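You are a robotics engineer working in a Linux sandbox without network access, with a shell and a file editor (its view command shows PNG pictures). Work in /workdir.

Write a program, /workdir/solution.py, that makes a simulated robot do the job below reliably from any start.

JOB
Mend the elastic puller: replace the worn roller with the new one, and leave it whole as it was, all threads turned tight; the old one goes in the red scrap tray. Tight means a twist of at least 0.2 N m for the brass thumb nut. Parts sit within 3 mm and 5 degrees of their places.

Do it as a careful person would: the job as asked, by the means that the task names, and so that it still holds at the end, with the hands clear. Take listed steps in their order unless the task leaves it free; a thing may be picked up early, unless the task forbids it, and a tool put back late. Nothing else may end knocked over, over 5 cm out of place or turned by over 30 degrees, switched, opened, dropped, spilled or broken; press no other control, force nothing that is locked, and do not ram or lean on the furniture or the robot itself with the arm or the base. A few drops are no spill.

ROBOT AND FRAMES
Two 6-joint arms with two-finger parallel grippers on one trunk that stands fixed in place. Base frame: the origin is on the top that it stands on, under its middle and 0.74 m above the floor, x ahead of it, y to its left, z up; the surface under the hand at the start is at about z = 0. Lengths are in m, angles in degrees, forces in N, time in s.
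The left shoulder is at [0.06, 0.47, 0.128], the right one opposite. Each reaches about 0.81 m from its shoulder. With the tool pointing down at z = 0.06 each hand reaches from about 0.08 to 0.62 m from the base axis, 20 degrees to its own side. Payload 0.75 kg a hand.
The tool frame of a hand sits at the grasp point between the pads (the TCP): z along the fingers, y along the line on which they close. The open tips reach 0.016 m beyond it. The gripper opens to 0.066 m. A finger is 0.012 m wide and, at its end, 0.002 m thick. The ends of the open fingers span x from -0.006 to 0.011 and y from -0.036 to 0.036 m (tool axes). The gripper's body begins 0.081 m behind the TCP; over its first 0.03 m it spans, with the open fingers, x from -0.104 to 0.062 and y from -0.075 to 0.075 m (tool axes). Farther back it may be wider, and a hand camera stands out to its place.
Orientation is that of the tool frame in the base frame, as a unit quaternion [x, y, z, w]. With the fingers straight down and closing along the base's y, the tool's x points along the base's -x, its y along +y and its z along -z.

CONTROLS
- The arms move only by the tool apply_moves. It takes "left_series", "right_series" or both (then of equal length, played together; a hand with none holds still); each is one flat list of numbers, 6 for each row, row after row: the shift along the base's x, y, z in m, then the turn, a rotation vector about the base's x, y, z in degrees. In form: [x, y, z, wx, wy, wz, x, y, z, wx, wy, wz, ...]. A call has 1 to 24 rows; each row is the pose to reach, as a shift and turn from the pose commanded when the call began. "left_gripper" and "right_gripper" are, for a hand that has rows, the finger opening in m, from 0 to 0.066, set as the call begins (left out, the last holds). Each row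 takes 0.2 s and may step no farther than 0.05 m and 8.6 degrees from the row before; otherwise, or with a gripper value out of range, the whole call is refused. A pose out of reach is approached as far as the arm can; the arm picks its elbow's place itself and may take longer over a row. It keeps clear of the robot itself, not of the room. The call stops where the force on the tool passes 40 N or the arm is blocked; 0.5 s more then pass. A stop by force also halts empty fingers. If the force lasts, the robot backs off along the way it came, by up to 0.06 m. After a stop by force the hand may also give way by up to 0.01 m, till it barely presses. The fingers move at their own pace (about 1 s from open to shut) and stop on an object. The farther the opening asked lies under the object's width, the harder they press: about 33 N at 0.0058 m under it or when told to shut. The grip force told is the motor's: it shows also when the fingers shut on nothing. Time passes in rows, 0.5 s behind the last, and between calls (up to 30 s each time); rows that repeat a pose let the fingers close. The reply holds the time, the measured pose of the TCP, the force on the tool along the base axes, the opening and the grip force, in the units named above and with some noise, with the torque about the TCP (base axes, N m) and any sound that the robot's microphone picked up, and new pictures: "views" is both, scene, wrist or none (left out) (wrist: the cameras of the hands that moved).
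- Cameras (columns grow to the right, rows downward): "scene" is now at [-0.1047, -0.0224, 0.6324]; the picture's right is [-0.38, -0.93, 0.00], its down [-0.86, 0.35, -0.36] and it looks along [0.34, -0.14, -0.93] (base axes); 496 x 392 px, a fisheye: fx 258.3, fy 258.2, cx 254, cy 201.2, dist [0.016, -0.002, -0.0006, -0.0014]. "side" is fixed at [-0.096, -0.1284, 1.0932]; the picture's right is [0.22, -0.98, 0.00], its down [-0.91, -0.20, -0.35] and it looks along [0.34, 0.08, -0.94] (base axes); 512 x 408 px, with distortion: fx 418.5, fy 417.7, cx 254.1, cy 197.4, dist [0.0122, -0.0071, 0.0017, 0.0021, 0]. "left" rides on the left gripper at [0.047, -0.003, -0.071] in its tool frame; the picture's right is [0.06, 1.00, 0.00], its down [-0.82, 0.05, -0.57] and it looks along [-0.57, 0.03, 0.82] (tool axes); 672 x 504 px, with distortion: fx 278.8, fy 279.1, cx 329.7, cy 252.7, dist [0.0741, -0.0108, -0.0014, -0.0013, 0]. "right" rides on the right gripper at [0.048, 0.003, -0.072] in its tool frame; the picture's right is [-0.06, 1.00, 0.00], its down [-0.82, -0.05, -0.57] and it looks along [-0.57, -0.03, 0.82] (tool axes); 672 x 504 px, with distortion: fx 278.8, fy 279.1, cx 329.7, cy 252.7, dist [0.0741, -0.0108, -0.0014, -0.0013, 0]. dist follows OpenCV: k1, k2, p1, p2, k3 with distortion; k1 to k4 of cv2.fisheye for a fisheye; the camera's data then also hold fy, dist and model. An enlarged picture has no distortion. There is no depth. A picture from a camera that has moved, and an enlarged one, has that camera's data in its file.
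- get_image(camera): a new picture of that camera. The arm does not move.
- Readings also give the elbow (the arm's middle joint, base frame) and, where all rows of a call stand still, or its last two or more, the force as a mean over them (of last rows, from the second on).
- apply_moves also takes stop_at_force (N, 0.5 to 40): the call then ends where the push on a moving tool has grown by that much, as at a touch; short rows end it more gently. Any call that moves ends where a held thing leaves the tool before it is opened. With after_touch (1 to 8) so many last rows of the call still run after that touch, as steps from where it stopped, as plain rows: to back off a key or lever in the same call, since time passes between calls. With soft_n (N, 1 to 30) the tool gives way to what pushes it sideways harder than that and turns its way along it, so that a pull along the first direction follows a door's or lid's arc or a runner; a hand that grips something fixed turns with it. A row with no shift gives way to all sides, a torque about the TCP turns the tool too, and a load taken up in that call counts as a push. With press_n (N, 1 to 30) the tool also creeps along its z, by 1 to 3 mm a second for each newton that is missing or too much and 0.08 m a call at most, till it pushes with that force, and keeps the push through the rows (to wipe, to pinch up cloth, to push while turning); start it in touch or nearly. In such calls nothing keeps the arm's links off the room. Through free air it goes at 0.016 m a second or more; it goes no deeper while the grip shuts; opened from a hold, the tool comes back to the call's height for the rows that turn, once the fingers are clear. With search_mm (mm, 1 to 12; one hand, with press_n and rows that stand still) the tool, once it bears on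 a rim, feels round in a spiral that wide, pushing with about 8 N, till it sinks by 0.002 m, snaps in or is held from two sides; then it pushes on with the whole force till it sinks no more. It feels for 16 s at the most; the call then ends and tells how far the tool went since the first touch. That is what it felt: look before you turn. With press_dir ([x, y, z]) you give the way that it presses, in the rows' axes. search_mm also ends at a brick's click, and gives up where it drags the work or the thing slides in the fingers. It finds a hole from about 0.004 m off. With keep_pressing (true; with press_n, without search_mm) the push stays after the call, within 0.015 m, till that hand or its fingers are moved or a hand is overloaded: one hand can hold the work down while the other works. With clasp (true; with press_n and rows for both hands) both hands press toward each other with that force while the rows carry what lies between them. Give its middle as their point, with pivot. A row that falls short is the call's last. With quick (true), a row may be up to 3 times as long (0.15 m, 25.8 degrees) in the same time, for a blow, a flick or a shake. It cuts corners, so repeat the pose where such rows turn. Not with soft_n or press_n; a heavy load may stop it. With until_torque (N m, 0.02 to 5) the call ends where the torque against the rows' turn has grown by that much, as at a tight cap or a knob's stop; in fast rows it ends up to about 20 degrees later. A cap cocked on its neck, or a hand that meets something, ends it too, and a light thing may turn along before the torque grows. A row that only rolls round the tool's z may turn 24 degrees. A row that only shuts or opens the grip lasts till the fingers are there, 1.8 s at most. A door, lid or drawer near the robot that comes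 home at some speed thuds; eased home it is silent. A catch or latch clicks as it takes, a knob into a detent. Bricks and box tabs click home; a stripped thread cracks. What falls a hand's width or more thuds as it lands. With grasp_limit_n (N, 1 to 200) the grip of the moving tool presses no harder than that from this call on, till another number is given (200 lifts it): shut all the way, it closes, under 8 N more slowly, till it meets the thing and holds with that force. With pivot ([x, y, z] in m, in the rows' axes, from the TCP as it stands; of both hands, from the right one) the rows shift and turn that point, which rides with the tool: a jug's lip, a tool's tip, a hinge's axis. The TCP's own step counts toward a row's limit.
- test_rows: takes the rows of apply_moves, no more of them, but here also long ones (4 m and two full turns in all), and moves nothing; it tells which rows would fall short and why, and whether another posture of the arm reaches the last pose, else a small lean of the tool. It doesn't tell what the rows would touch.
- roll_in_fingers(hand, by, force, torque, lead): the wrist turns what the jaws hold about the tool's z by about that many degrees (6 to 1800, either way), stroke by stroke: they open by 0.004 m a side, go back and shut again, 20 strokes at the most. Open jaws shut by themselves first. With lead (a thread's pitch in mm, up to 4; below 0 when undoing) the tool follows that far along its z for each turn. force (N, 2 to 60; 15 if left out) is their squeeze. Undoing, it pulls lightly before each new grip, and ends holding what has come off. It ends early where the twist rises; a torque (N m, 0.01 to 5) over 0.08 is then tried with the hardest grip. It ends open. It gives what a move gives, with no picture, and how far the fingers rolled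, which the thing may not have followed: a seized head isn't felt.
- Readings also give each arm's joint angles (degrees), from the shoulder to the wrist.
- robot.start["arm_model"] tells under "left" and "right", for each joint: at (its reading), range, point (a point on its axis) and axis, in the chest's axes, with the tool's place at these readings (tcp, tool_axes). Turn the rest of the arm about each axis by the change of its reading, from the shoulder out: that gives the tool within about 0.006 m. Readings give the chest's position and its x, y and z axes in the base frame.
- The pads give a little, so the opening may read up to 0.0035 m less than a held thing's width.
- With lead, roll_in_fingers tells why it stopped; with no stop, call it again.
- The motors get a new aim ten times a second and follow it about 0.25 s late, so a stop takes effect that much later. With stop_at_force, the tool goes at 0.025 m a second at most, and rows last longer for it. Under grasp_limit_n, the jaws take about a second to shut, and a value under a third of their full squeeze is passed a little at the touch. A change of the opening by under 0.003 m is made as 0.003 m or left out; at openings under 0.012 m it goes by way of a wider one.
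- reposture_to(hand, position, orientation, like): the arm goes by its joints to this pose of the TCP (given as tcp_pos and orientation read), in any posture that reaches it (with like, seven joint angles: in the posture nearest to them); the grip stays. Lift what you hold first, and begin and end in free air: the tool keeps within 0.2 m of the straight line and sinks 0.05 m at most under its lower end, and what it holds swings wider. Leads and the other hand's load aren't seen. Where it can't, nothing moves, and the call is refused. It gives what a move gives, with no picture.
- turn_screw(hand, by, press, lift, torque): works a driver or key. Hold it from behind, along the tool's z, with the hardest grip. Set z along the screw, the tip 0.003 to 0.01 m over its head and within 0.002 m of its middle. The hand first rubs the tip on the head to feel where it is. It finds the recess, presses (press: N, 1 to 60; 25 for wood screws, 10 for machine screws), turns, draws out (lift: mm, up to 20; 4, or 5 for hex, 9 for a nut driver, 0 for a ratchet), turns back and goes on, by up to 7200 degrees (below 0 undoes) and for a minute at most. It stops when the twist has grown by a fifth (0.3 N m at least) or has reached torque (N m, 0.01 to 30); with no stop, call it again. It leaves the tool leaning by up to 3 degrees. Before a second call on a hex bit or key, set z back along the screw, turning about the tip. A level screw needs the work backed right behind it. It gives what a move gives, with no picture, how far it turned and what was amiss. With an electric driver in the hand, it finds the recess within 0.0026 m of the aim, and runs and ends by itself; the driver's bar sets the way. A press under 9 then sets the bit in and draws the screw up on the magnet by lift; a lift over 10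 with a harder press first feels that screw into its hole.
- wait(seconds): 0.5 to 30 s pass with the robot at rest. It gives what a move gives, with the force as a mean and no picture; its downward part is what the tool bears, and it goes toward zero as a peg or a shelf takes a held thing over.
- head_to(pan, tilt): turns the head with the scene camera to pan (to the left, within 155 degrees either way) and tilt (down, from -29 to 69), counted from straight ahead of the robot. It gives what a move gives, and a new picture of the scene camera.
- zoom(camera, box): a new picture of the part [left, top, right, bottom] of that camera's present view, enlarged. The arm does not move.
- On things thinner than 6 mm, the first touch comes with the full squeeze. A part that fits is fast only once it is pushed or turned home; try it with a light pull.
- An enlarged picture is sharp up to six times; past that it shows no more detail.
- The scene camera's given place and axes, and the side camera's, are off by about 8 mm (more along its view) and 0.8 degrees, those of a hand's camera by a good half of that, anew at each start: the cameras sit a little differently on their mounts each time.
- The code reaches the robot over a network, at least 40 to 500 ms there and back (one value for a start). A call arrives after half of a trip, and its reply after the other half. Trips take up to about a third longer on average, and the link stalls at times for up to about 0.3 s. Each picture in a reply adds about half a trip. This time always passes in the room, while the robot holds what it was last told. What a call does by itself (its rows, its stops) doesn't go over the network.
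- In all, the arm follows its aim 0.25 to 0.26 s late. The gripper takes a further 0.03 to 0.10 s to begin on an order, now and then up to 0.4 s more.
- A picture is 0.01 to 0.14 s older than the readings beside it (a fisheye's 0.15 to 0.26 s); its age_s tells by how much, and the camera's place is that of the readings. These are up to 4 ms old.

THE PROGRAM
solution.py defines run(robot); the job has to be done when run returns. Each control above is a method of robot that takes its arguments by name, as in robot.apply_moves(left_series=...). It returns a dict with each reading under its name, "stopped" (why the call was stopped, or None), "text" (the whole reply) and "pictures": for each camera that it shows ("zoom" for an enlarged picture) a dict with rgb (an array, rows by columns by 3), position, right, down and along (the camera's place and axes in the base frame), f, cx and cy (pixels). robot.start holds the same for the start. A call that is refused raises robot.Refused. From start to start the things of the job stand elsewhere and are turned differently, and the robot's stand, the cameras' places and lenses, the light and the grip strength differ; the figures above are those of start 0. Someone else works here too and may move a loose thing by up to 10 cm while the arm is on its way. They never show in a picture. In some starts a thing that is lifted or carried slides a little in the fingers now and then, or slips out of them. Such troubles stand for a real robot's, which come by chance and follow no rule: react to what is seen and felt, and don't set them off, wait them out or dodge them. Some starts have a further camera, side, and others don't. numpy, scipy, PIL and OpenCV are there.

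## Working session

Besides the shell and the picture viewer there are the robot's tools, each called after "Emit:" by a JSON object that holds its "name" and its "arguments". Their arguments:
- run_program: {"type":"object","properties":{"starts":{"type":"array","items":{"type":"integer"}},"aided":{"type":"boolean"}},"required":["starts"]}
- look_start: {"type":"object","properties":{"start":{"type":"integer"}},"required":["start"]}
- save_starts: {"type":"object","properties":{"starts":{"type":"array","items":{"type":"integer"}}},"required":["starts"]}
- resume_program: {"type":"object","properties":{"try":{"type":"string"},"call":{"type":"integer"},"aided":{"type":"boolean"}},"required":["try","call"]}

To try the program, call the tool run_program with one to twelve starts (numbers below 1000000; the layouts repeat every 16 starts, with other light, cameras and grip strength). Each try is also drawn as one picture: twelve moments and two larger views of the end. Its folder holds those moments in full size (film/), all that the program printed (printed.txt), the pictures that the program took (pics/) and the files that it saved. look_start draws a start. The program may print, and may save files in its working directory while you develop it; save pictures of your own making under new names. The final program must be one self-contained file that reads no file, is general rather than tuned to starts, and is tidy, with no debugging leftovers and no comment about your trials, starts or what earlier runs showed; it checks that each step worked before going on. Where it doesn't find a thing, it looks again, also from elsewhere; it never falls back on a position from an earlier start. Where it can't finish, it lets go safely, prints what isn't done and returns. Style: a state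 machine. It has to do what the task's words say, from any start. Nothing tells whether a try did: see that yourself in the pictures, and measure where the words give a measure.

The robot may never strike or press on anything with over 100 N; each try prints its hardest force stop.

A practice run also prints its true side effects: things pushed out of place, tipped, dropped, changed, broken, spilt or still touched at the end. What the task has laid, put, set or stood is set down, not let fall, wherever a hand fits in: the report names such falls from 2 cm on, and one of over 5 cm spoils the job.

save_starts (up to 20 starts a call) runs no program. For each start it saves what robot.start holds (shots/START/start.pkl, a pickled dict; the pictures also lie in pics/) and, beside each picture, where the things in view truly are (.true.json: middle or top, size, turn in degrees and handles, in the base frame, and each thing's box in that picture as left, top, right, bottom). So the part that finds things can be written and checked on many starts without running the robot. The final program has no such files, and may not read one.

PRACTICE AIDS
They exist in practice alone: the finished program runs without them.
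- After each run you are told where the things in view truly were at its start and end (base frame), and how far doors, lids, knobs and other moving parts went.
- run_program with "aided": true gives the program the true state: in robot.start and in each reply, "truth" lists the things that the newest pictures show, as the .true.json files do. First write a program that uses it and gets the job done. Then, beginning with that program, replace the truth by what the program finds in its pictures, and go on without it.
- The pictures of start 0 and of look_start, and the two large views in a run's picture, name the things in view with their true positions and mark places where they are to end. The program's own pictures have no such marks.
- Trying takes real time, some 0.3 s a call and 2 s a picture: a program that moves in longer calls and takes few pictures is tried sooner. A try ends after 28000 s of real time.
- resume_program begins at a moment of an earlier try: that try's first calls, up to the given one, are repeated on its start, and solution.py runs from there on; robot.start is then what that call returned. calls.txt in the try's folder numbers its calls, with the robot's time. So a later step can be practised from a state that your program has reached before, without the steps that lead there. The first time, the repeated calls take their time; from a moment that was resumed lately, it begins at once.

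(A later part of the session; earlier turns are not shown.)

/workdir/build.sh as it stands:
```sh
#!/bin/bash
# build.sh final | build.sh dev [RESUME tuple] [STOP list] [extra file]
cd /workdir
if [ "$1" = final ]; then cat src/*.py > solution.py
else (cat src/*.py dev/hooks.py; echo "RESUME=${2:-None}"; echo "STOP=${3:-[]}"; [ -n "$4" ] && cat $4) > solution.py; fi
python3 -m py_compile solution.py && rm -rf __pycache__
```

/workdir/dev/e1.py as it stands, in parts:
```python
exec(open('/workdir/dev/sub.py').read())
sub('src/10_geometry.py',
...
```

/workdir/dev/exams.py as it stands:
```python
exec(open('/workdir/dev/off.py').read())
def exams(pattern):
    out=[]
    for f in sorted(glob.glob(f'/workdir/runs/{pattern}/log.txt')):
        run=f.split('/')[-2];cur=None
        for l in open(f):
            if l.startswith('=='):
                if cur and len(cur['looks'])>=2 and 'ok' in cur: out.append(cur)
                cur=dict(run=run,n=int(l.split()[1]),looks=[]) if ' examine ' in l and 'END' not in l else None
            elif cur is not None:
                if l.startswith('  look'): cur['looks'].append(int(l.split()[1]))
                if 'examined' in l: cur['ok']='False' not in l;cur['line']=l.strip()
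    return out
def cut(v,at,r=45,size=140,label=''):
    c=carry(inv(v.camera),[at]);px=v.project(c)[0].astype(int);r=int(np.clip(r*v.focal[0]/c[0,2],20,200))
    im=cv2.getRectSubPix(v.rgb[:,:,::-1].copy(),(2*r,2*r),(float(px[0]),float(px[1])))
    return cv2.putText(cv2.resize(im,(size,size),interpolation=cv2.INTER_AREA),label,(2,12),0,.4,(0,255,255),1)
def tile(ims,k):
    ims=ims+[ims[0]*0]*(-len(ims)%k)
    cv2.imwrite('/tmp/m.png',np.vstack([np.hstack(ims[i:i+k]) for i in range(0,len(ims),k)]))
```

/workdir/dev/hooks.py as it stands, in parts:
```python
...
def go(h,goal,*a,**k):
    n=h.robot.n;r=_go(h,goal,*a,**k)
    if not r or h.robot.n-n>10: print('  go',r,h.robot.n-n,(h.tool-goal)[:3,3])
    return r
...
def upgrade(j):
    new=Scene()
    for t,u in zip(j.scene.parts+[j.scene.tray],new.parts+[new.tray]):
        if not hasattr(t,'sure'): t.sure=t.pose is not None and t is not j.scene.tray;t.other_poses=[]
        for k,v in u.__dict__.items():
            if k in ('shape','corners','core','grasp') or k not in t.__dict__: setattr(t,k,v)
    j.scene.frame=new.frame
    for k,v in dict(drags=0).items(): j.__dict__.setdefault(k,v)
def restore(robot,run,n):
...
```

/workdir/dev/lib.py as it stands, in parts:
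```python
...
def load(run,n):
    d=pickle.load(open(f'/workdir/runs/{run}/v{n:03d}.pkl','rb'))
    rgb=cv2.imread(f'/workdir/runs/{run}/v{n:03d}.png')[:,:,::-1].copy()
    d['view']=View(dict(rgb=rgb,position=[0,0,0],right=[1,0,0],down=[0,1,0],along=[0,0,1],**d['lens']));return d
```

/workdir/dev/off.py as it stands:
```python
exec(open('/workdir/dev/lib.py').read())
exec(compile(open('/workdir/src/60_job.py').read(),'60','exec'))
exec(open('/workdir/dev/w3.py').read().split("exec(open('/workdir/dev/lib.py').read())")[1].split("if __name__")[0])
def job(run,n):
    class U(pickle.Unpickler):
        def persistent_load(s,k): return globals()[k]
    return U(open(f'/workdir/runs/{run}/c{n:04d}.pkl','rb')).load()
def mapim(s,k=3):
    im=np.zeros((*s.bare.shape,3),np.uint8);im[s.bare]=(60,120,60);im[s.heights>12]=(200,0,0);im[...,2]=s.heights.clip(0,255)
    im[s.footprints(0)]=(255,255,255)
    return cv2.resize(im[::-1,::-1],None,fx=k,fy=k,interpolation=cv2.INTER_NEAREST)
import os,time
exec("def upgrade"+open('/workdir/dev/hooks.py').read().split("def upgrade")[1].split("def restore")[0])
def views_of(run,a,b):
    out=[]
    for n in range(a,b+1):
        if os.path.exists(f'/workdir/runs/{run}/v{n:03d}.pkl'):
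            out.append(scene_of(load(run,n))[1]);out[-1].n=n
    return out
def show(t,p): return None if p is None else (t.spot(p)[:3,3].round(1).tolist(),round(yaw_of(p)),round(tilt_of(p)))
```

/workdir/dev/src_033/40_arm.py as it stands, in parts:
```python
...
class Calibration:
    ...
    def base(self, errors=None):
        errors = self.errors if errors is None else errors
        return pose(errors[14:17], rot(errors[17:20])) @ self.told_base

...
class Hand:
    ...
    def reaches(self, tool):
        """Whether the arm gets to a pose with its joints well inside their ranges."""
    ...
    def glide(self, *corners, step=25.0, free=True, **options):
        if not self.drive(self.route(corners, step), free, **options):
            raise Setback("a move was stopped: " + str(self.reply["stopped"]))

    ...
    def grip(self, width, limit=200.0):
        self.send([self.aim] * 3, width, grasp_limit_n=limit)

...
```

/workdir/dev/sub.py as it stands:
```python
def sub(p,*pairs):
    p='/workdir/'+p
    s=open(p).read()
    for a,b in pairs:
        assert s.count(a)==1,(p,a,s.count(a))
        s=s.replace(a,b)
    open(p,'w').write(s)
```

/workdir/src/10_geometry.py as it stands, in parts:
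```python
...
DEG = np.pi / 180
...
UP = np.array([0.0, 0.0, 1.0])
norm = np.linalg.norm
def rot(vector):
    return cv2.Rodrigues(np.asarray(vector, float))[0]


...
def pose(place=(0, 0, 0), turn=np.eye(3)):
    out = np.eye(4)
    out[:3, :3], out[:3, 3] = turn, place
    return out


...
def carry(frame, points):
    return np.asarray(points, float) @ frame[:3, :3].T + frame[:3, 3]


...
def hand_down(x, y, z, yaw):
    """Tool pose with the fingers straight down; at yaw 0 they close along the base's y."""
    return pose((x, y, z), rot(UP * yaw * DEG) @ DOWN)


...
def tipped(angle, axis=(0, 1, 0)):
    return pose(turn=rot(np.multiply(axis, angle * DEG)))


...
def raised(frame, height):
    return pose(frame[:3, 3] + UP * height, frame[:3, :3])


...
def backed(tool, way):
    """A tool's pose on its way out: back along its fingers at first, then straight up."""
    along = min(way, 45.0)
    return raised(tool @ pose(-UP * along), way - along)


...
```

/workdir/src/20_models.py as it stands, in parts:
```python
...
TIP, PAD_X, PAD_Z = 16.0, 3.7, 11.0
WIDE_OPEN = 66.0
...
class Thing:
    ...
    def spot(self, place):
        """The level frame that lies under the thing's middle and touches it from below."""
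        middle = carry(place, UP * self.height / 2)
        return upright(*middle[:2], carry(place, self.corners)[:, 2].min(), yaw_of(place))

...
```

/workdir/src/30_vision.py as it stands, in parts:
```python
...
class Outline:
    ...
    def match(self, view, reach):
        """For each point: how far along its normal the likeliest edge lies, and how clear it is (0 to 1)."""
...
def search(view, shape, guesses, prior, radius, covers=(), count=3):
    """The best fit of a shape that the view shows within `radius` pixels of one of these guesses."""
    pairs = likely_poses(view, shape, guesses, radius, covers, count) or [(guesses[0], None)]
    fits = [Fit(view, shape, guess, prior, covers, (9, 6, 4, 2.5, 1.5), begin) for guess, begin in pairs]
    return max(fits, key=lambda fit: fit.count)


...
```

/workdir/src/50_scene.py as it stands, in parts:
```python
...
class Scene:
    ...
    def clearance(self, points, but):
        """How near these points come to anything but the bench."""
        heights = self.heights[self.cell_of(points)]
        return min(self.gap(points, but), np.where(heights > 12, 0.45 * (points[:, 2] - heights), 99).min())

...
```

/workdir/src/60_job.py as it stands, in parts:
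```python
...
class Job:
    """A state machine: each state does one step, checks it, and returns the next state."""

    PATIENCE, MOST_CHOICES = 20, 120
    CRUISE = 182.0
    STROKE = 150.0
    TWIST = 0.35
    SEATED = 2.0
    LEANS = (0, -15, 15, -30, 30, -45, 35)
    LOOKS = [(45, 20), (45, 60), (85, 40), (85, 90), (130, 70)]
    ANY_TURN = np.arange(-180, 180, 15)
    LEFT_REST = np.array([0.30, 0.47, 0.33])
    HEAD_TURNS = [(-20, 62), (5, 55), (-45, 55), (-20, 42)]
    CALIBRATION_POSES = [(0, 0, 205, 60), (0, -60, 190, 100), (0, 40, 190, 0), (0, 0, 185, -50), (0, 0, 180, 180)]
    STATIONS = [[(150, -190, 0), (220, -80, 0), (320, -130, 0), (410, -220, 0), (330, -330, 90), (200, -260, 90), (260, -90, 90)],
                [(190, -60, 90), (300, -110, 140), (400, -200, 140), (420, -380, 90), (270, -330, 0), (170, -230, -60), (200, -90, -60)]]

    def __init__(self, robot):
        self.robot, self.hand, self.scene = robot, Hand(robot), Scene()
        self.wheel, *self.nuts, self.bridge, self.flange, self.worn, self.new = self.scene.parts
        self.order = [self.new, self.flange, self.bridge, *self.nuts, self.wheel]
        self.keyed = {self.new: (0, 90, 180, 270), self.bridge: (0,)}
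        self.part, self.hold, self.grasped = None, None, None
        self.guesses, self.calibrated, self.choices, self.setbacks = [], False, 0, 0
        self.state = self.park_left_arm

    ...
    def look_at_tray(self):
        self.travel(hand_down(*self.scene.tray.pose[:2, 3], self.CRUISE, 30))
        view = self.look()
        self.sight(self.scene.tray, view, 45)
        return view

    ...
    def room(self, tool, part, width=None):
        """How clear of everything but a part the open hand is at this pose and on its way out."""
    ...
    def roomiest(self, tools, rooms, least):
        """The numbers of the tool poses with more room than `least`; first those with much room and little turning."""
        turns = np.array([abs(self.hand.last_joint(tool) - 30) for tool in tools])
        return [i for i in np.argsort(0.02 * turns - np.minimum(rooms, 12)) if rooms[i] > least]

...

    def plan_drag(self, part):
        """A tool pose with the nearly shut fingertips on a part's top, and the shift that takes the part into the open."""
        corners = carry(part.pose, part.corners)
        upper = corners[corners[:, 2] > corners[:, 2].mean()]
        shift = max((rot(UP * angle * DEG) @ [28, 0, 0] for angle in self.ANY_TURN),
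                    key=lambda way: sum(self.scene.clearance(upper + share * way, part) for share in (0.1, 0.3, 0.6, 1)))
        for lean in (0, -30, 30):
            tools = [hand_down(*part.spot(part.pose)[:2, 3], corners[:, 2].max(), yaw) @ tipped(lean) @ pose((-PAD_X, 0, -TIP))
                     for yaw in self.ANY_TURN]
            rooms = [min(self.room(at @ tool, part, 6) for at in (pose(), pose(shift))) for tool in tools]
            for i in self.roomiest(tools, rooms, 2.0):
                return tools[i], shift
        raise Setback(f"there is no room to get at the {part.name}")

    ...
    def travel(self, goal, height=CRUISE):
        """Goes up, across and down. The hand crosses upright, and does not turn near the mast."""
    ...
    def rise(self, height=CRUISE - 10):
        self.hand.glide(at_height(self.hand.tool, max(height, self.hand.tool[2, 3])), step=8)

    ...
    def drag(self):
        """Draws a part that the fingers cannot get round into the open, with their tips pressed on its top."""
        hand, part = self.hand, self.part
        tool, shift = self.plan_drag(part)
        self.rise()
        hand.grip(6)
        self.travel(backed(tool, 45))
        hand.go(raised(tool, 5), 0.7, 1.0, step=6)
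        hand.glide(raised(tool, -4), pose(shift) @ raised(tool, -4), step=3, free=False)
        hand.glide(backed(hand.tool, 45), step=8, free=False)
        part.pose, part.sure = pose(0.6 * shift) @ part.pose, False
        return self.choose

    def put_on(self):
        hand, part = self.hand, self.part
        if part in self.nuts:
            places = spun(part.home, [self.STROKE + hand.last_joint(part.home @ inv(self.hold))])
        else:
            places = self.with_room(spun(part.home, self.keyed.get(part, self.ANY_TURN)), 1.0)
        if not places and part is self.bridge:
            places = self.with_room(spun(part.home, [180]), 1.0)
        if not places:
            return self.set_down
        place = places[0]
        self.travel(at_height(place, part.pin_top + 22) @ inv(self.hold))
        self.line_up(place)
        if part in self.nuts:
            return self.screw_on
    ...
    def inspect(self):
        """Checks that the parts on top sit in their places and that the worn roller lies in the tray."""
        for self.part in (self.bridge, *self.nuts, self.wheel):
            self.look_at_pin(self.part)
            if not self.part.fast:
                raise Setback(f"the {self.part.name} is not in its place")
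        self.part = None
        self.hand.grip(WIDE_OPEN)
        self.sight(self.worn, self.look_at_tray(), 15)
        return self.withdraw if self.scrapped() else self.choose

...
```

```bash
cd /workdir; grep "^\*\|Error\|Setback\|^trial\|locate" runs/034*/log.txt | cut -c1-160
```

```text
* plan False
* down [ 0.58 -0.25 -0.68] F[-1.   0.   0.7] T0.02 w6.4 g0
* over [ 7.24 12.86 -0.4 ] F[-1.   0.2 -0.6] T-0.06 w6.6 g0
  locate scrap tray 0.98 n110 [-171.12  -33.95    0.  ] d [ 4.79 10.43  0.  ] yaw 76.8
* depth 0.5 tray moved [ 4.79 10.43] -0.1 rel [-37.87  17.18] [-36.73  16.79] tilt 90
* plan False
* down [ 0.22 -0.09 -0.17] F[-0.2 -1.1  2.6] T-0.04 w5.3 g0
* over [ 6.29 13.63 -0.28] F[0.5 0.4 2.4] T0.10 w5.3 g0
  locate scrap tray 0.97 n109 [-166.3   -22.05    0.  ] d [ 4.82 11.9   0.  ] yaw 76.6
* depth 1.0 tray moved [ 4.82 11.9 ] -0.2 rel [-36.73  16.79] [-36.25  16.84] tilt 90
* plan False
* down [ 0.1   0.44 -0.2 ] F[-0.2  2.5  1.1] T0.06 w5.9 g0
* over [ 8.03 14.76  0.84] F[ 0.5 -2.2  2.5] T-0.04 w5.9 g0
  locate scrap tray 0.98 n110 [-165.31  -18.13    0.  ] d [0.99 3.91 0.  ] yaw 76.3
* depth 1.5 tray moved [0.99 3.91] -0.2 rel [-36.25  16.84] [-36.1   17.31] tilt 87
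* plan False
* down [-0.66 -1.24 -0.8 ] F[0.2 0.1 4. ] T0.02 w6.6 g0
* over [ 8.56 11.26 -0.67] F[-2.3 -1.7  4.3] T-0.02 w6.8 g0
  locate scrap tray 0.88 n99 [-157.32   -6.6     0.  ] d [ 7.99 11.54  0.  ] yaw 76.5
* depth 2.0 tray moved [ 7.99 11.54] 0.2 rel [-36.1   17.31] [-35.86  17.16] tilt 89
* plan False
* down [ 0.02  0.41 -0.09] F[0.1 2.2 0.6] T0.06 w6.4 g0
* over [ 8.07 14.13  1.16] F[ 0.7 -1.9  1. ] T0.02 w6.4 g0
  locate scrap tray 0.90 n101 [-156.79   -4.09    0.  ] d [0.52 2.51 0.  ] yaw 76.4
* depth 1.0 tray moved [0.52 2.51] -0.2 rel [-35.86  17.16] [-29.04  12.76] tilt 88
* plan True
* down [-0.23  1.5  -0.66] F[ 0.3 -2.5 10.1] T0.00 w5.9 g0
* over [ 4.9  15.05 -0.47] F[-2.3 -3.1  3.2] T-0.10 w6.2 g0
  locate scrap tray 0.80 n90 [-152.59    8.08    0.  ] d [ 4.2  12.16  0.  ] yaw 75.9
* depth 3.0 tray moved [ 4.2  12.16] -0.5 rel [-29.04  12.76] [-28.29  12.46] tilt 89
```

```bash
cd /workdir && cat > /tmp/e.py <<'E'
exec(open('/workdir/dev/sub.py').read())
sub('src/60_job.py',
('''    ANY_TURN =''','''    DRAGS = [(0, 3.0), (0, 1.0), (45, 1.0), (-45, 2.0), (-45, 1.0), (45, 2.0)]
    ANY_TURN ='''),
('''        self.guesses, self.calibrated, self.choices, self.setbacks = [], False, 0, 0
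''','''        self.guesses, self.calibrated, self.towed = [], False, np.zeros(3)
        self.choices, self.setbacks, self.drags = 0, 0, 0
'''),
('''    def plan_drag(self, part):
        """A tool pose with the nearly shut fingertips on a part's top, and the shift that takes the part into the open."""
        corners = carry(part.pose, part.corners)
        upper = corners[corners[:, 2] > corners[:, 2].mean()]
        shift = max((rot(UP * angle * DEG) @ [28, 0, 0] for angle in self.ANY_TURN),
                    key=lambda way: sum(self.scene.clearance(upper + share * way, part) for share in (0.1, 0.3, 0.6, 1)))
        for lean in (0, -30, 30):
            tools = [hand_down(*part.spot(part.pose)[:2, 3], corners[:, 2].max(), yaw) @ tipped(lean) @ pose((-PAD_X, 0, -TIP))
                     for yaw in self.ANY_TURN]
            rooms = [min(self.room(at @ tool, part, 6) for at in (pose(), pose(shift))) for tool in tools]
            for i in self.roomiest(tools, rooms, 2.0):
                return tools[i], shift
''','''    def way_into_the_open(self, part):
        corners = carry(part.pose, part.corners)
        upper = corners[corners[:, 2] > corners[:, 2].mean()]
        return max((rot(UP * angle * DEG) @ [18, 0, 0] for angle in self.ANY_TURN),
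                   key=lambda way: sum(self.scene.clearance(upper + share * way, part) for share in (0.2, 0.5, 1, 1.5)))

    def plan_drag(self, part, shift):
        """A tool pose with the nearly shut fingertips on a part's top that has room for this shift."""
        top = (*part.spot(part.pose)[:2, 3], carry(part.pose, part.corners)[:, 2].max())
        for lean in (0, -30, 30):
            tools = [hand_down(*top, yaw) @ tipped(lean) @ pose((-PAD_X, 0, -TIP)) for yaw in self.ANY_TURN]
            rooms = [min(self.room(at @ tool, part, 6) for at in (pose(), pose(shift))) for tool in tools]
            for i in self.roomiest(tools, rooms, 2.0):
                return tools[i]
'''),
('''        """Draws a part that the fingers cannot get round into the open, with their tips pressed on its top."""
        hand, part = self.hand, self.part
        tool, shift = self.plan_drag(part)
        self.rise()
        hand.grip(6)
        self.travel(backed(tool, 45))
        hand.go(raised(tool, 5), 0.7, 1.0, step=6)
        hand.glide(raised(tool, -4), pose(shift) @ raised(tool, -4), step=3, free=False)
        hand.glide(backed(hand.tool, 45), step=8, free=False)
        part.pose, part.sure = pose(0.6 * shift) @ part.pose, False
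        return self.choose
''','''        """Draws a part that the fingers cannot get round into the open, with their tips pressed on its top.

        Each try takes another way and pressure. Where the tray has come along with the part, it is drawn back.
        """
        hand, part, tray = self.hand, self.part, self.scene.tray
        in_tray, before = self.scene.in_tray(part.spot(part.pose)), tray.pose
        turn, depth = self.DRAGS[self.drags % len(self.DRAGS)]
        if in_tray and norm(self.towed) > 18:
            tool, shift, depth = self.plan_drag(part, np.zeros(3)), -self.towed, 3.0
        else:
            self.drags += 1
            shift = rot(UP * turn * DEG) @ self.way_into_the_open(part)
            tool = self.plan_drag(part, shift)
        self.rise()
        hand.grip(6)
        self.travel(backed(tool, 45))
        hand.go(raised(tool, 3), 0.7, 0.5, step=6)
        hand.glide(raised(tool, -depth), pose(shift) @ raised(tool, -depth), step=3, free=False)
        hand.glide(backed(hand.tool, 45), step=8, free=False)
        part.pose, part.sure = pose(0.6 * shift) @ part.pose, False
        if in_tray:
            hand.grip(WIDE_OPEN) if False else None
            self.look_at_tray()
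            self.towed += (tray.pose - before)[:3, 3]
        return self.choose
'''.replace("            hand.grip(WIDE_OPEN) if False else None\n","")),
('''        self.travel(hand_down(*self.scene.tray.pose[:2, 3], self.CRUISE, 30))
        view''','''        self.travel(hand_down(*self.scene.tray.pose[:2, 3], self.CRUISE, 30))
        self.hand.grip(WIDE_OPEN)
        view'''),
('''        self.part = None
        self.hand.grip(WIDE_OPEN)
''','''        self.part = None
'''))
sub('dev/hooks.py',('dict(drags=0)','dict(drags=0,towed=np.zeros(3))'))
E
python3 /tmp/e.py; cat > /tmp/x.py <<'E'
def patch(j):
    j.state=j.choose
_choose=Job.choose
def choose(j):
    r=_choose(j)
    return None if r.__name__=='take_off' else r
Job.choose=choose
E
./build.sh dev "('032_start203',320)" "[]" /tmp/x.py
```

```text
(no output)
```

Emit:
{"name": "resume_program", "arguments": {"try": "032_start203", "call": 320}}

```text
start 203: the program ran to its end; ended at 1213 s after 168 calls; force stops 0; side effects: none; picture: runs/035_start203/film.png
truly, at the start (base frame, m): new roller middle [0.183, -0.017, 0.013], turned -24.0 degrees; side flange middle [0.245, -0.16, 0.098], turned -90.0 degrees; bearing bridge middle [0.245, -0.16, 0.111], turned -90.0 degrees; brass thumb nut middle [0.245, -0.106, 0.125], turned -90.0 degrees; brass thumb nut middle [0.245, -0.214, 0.125], turned -90.0 degrees; hand wheel middle [0.245, -0.16, 0.128], turned -90.0 degrees; worn roller middle [0.245, -0.16, 0.079], turned -90.0 degrees; red scrap tray top [0.079, -0.199, 0.004], turned -93.0 degrees; elastic puller leaflet middle [0.434, -0.33, 0.133], turned -92.0 degrees; cartridge heater middle [0.258, 0.375, 0.03], turned -90.0 degrees; cartridge heater middle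 [0.222, 0.375, 0.03], turned -90.0 degrees; cartridge heater middle [0.186, 0.375, 0.03], turned -90.0 degrees; cup die leaflet middle [0.504, 0.235, 0.133], turned -90.0 degrees; scrap tray middle [0.079, -0.199, 0.015], turned -93.0 degrees
truly, at the end (base frame, m): new roller middle [0.183, -0.017, 0.013], turned -24.0 degrees; side flange middle [0.245, -0.16, 0.098], turned -90.0 degrees; bearing bridge middle [0.245, -0.16, 0.111], turned -90.0 degrees; brass thumb nut middle [0.15, -0.286, 0.009], turned 16.0 degrees; brass thumb nut middle [0.15, -0.093, 0.009], turned 127.0 degrees; hand wheel middle [0.221, -0.297, 0.009], turned 105.0 degrees; worn roller middle [0.245, -0.16, 0.079], turned -90.0 degrees; red scrap tray top [0.077, -0.193, 0.004], turned -104.0 degrees; scrap tray middle [0.077, -0.193, 0.015], turned -104.0 degrees; elastic puller leaflet middle [0.434, -0.33, 0.133], turned -92.0 degrees; cartridge heater middle [0.258, 0.375, 0.03], turned -90.0 degrees; cartridge heater middle [0.222, 0.375, 0.03], turned -90.0 degrees; cartridge heater middle [0.186, 0.375, 0.03], turned -90.0 degrees; steel thumb nut middle [0.18, 0.05, 0.012], turned -90.0 degrees; steel thumb nut middle [0.235, 0.05, 0.012], turned -90.0 degrees; cup die leaflet middle [0.504, 0.235, 0.133], turned -90.0 degrees
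```

```bash
cd /workdir; grep "^== .* \(drag\|pick_up\|set_down\|END\)\|END\|Error\|^[a-z]\|locate\|examined" runs/035*/log.txt | sed 's/  */ /g' | cut -c1-130 | head -90
```

```text
== 320 pick_up left thumb nut t=739 real 0
== 320 drag left thumb nut t=739 real 0
 locate scrap tray 0.97 n109 [-170.5 -29.57 0. ] d [ 5.41 14.81 0. ] yaw 77.1
 locate scrap tray 0.97 n108 [-170.63 -29.39 0. ] d [-0.14 0.18 0. ] yaw 77.1
 * examined left thumb nut (array([-195.02, -61.38, 4. ]), 'tilt 90 yaw 130')
== 346 pick_up left thumb nut t=804 real 50
== 346 drag left thumb nut t=804 real 51
 locate scrap tray 0.98 n110 [-166.89 -19.5 0. ] d [3.74 9.89 0. ] yaw 76.7
 locate scrap tray 0.98 n109 [-166.76 -19.28 0. ] d [0.14 0.22 0. ] yaw 76.7
 * examined left thumb nut (array([-191.65, -50.76, 4. ]), 'tilt 90 yaw 131')
== 371 pick_up left thumb nut t=875 real 106
== 371 drag left thumb nut t=875 real 106
 locate scrap tray 0.98 n101 [-168.82 -33.45 0. ] d [ -2.06 -14.16 0. ] yaw 76.0
 locate scrap tray 0.98 n105 [-168.96 -33.58 0. ] d [-0.15 -0.14 0. ] yaw 75.9
 * examined left thumb nut (array([-198.31, -67.81, 4. ]), 'tilt 90 yaw 131')
== 393 pick_up left thumb nut t=943 real 159
== 393 drag left thumb nut t=943 real 160
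 locate scrap tray 0.98 n109 [-169.28 -33.5 0. ] d [-0.32 0.08 0. ] yaw 75.9
 locate scrap tray 0.98 n110 [-169.19 -33.73 0. ] d [ 0.1 -0.23 0. ] yaw 75.9
 * examined left thumb nut (array([-201.06, -55.21, 4. ]), 'tilt 136 yaw 131')
== 414 pick_up left thumb nut t=1004 real 210
== 414 drag left thumb nut t=1004 real 211
 locate scrap tray 0.98 n109 [-169.23 -33.75 0. ] d [-0.05 -0.02 0. ] yaw 75.9
 locate scrap tray 0.98 n108 [-169.16 -33.5 0. ] d [0.07 0.25 0. ] yaw 75.9
 * examined left thumb nut (array([-192.99, -63.49, 4. ]), 'tilt 88 yaw 135')
== 437 pick_up left thumb nut t=1072 real 264
== 437 drag left thumb nut t=1072 real 264
 locate scrap tray 0.97 n109 [-169.25 -33.57 0. ] d [-0.09 -0.07 0. ] yaw 75.9
 locate scrap tray 0.98 n107 [-169.21 -33.47 0. ] d [0.04 0.1 0. ] yaw 75.9
 * examined left thumb nut (array([-183.29, -61.89, 4. ]), 'tilt 60 yaw 139')
== 458 pick_up left thumb nut t=1133 real 315
 locate left thumb nut 0.82 n93 [-177.89 -68.09 10.68] d [-0.01 -0.64 0. ] yaw 137.4
 locate left thumb nut 0.75 n79 [-177.84 -68.32 10.68] d [ 0.05 -0.23 0. ] yaw 136.6
== 470 set_down left thumb nut t=1166 real 342
 examined left thumb nut (array([ -94.73, -125.95, 0. ]), 'tilt 0 yaw 143')
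== END 488 setbacks 1
```

```bash
cd /workdir && cat > /tmp/a.py <<'E'
exec(open('/workdir/dev/exams.py').read())
import json
for f in sorted(glob.glob('shots/*/pics/000_scene.true.json'),key=lambda f:int(f.split('/')[1])):
    d=json.load(open(f));d=d if isinstance(d,list) else d.get('things',d)
    st=pickle.load(open(f.split('pics')[0]+'start.pkl','rb'));sh=(np.array(st['arm_model']['right']['point'][1])+st['chest position'])*1000
    for t in d:
        if t['name']=='new roller': p=np.array(t['middle'])*1000;print(f.split('/')[1],p[:2],'%.0f'%norm((p-sh)[:2]),end=' | ')
print()
j=job('032_start201',441);upgrade(j);h=j.hand;B=h.calibration.base();sh=h.chain.points[1];print(sh,h.chain.stretch,h.chain.wrist)
u=np.array([.4,.9165])
for z in (28,80,130,182):
  out=[]
  for lean in (0,15,30,45):
    best=0
    for yaw in (66,246):
      for sgn in (1,-1):
        for d in range(500,850,5):
            if h.reaches(B@hand_down(*(sh[:2]+d*u),z,yaw)@tipped(sgn*lean)) and d>best: best=d;w=(yaw,sgn*lean)
    out.append((lean,best,w))
  print(z,out)
E
python3 /tmp/a.py
```

```text
Traceback (most recent call last):
  File "/tmp/a.py", line 7, in <module>
    if t['name']=='new roller': p=np.array(t['middle'])*1000;print(f.split('/')[1],p[:2],'%.0f'%norm((p-sh)[:2]),end=' | ')
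                                           ~^^^^^^^^^^
KeyError: 'middle'
```

```bash
cd /workdir && python3 -c "
import json;d=json.load(open('shots/0/pics/000_scene.true.json'));print(str(d)[:400])"; sed -i "s/np.array(t\['middle'\])/np.array(t.get('middle_m') or next(v for k,v in t.items() if isinstance(v,list) and len(v)==3))/" /tmp/a.py; python3 /tmp/a.py
```

```text
{'time_s': 0.0, 'things': [{'name': 'new roller', 'centre': [0.282, 0.016, 0.013], 'size': [0.04, 0.04, 0.026], 'yaw': 30.0, 'tilt': 0, 'foot_top_z': [0.0, 0.026], 'box': [181, 155, 197, 171]}, {'name': 'side flange', 'centre': [0.295, -0.11, 0.098], 'size': [0.046, 0.044, 0.012], 'yaw': -90.0, 'tilt': 0, 'foot_top_z': [0.092, 0.104], 'box': [219, 126, 237, 135]}, {'name': 'bearing bridge', 'centr
0 [282.  16.] 534 | 1 [345.  16.] 563 | 2 [ 414. -105.] 508 | 3 [ 250. -121.] 398 | 4 [ 210. -112.] 388 | 5 [211.  37.] 529 | 6 [191. -69.] 422 | 7 [145. -23.] 455 | 8 [170.  -1.] 482 | 9 [271.  27.] 540 | 10 [302.  17.] 544 | 11 [183. -17.] 469 | 12 [197. -62.] 430 | 13 [200. -32.] 460 | 14 [ 245. -224.] 308 | 15 [260.  30.] 539 | 17 [345.  16.] 563 | 21 [211.  37.] 529 | 33 [345.  16.] 564 | 37 [211.  37.] 529 | 40 [170.  -1.] 482 | 41 [271.  27.] 540 | 42 [302.  18.] 545 | 43 [183. -17.] 469 | 44 [197. -62.] 430 | 45 [200. -31.] 461 | 46 [ 245. -224.] 308 | 47 [260.  30.] 538 | 48 [282.  16.] 534 | 49 [345.  16.] 563 | 50 [ 414. -105.] 508 | 51 [ 250. -121.] 397 | 
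[  60.  -469.9  128. ] 605.923624519582 [  -0.1    -0.08 -199.73]
28 [(0, 585, (66, 0)), (15, 635, (66, -15)), (30, 685, (66, -30)), (45, 730, (66, -45))]
80 [(0, 570, (66, 0)), (15, 625, (66, -15)), (30, 680, (66, -30)), (45, 725, (66, -45))]
130 [(0, 555, (66, 0)), (15, 610, (66, -15)), (30, 665, (66, -30)), (45, 715, (66, -45))]
182 [(0, 535, (66, 0)), (15, 590, (66, -15)), (30, 645, (66, -30)), (45, 700, (66, -45))]
```

```bash
cd /workdir && cat > /tmp/a.py <<'E'
import glob,re,numpy as np
for f in sorted(glob.glob('runs/0[12]*/log.txt')+glob.glob('runs/032*/log.txt')):
    L=open(f).read().split('\n');last={};out=[]
    for i,l in enumerate(L):
        m=re.match(r'  locate (.*?) [01]\.\d\d n\d+ \[(.*?)\]',l)
        if m and float(re.search(r' ([01]\.\d\d) ',l)[1])>.6: last[m[1]]=np.array(m[2].split(),float)[:2]
        m=re.match(r'(pick_up|examine|check_spot|set_down): the (.*) is not where it',l)
        if m and len(out)<2:
            nxt=next((x for x in L[i:] if x.startswith('  found')),'');prv=next((x for x in L[i::-1] if x.startswith('  found')),'')
            g=lambda x:(lambda k:k and np.array([float(v) for v in k[1].split(',')[:2]]))(re.search(re.escape(m[2])+r"', array\(\[(.*?)\]",x))
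            a=last.get(m[2],g(prv));b=g(nxt)
            if a is not None and b is not None and np.linalg.norm(a-b)>8: out.append(f'{m[2]} {a.round()}->{(b-a).round()}')
    if out: print(f.split('/')[1],out)
E
python3 /tmp/a.py; ls -d runs/022* runs/025* runs/032* | wc -l; grep -h "not where" runs/033*/printed.txt
```

```text
022_start20 ['left thumb nut [ -25. -138.]->[ 72. -44.]']
022_start21 ['scrap tray [-170.  -51.]->[-12.   7.]', 'bridge [ -25. -198.]->[-70.   9.]']
022_start22 ['right thumb nut [-155.   -5.]->[59.  3.]']
022_start23 ['flange [85. -6.]->[ 5. 71.]']
022_start24 ['flange [-167.   -5.]->[-58.  66.]']
022_start30 ['left thumb nut [-155.   31.]->[36. 83.]']
025_start109 ['scrap tray [-186. -100.]->[18. 12.]']
025_start96 ['scrap tray [-138.  -93.]->[-3. 13.]']
025_start99 ['new roller [-96. -11.]->[41.  6.]']
032_start201 ['new roller [-74. 138.]->[ 19. 163.]', 'new roller [-74. 138.]->[ 18. 163.]']
032_start202 ['hand wheel [-97. -78.]->[34. 12.]']
032_start203 ['left thumb nut [-186.  -59.]->[210. 123.]', 'left thumb nut [-186.  -59.]->[ 7. 12.]']
032_start208 ['new roller [-14. 126.]->[68.  7.]']
032_start209 ['left thumb nut [ -84. -139.]->[114. 194.]', 'left thumb nut [ -84. -139.]->[-48. 183.]']
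032_start210 ['right thumb nut [ -21. -136.]->[ 12. -88.]']
36
pick_up: the flange is not where it was
```

```bash
cd /workdir && cat build.sh && wc -l src/*.py && ls runs | tail -5 && ls dev
```

```text
#!/bin/bash
# build.sh final | build.sh dev [RESUME tuple] [STOP list] [extra file]
cd /workdir
if [ "$1" = final ]; then cat src/*.py > solution.py
else (cat src/*.py dev/hooks.py; echo "RESUME=${2:-None}"; echo "STOP=${3:-[]}"; [ -n "$4" ] && cat $4) > solution.py; fi
python3 -m py_compile solution.py && rm -rf __pycache__
   198 src/10_geometry.py
   194 src/20_models.py
   219 src/30_vision.py
   324 src/40_arm.py
   355 src/50_scene.py
   805 src/60_job.py
  2095 total
032_start211
033_start112
033_start113
034_start203
035_start203
a1.py
a2.py
a3.py
a4.py
a5.py
anom.py
b1.py
b2.py
bundle.py
c1.py
c2.py
c3.py
chaos.py
e1.py
exams.py
f1.py
f2.py
fing.py
g3.py
hooks.py
items.pkl
k1.py
k2.py
kin0.py
l1.py
lib.py
m1.py
m2.py
m3.py
m4.py
m5.py
off.py
p1.py
quiet.py
r1.py
s1.py
src_022
src_025
src_029
src_033
stats.py
sub.py
surveys.py
t1.py
t1a.py
t2a.py
t2b.py
u1.py
viz.py
w1.py
w2.py
w3.py
w4.py
w5.py
w6.py
w7.py
w8.py
w9.py
x1.py
x2.py
```

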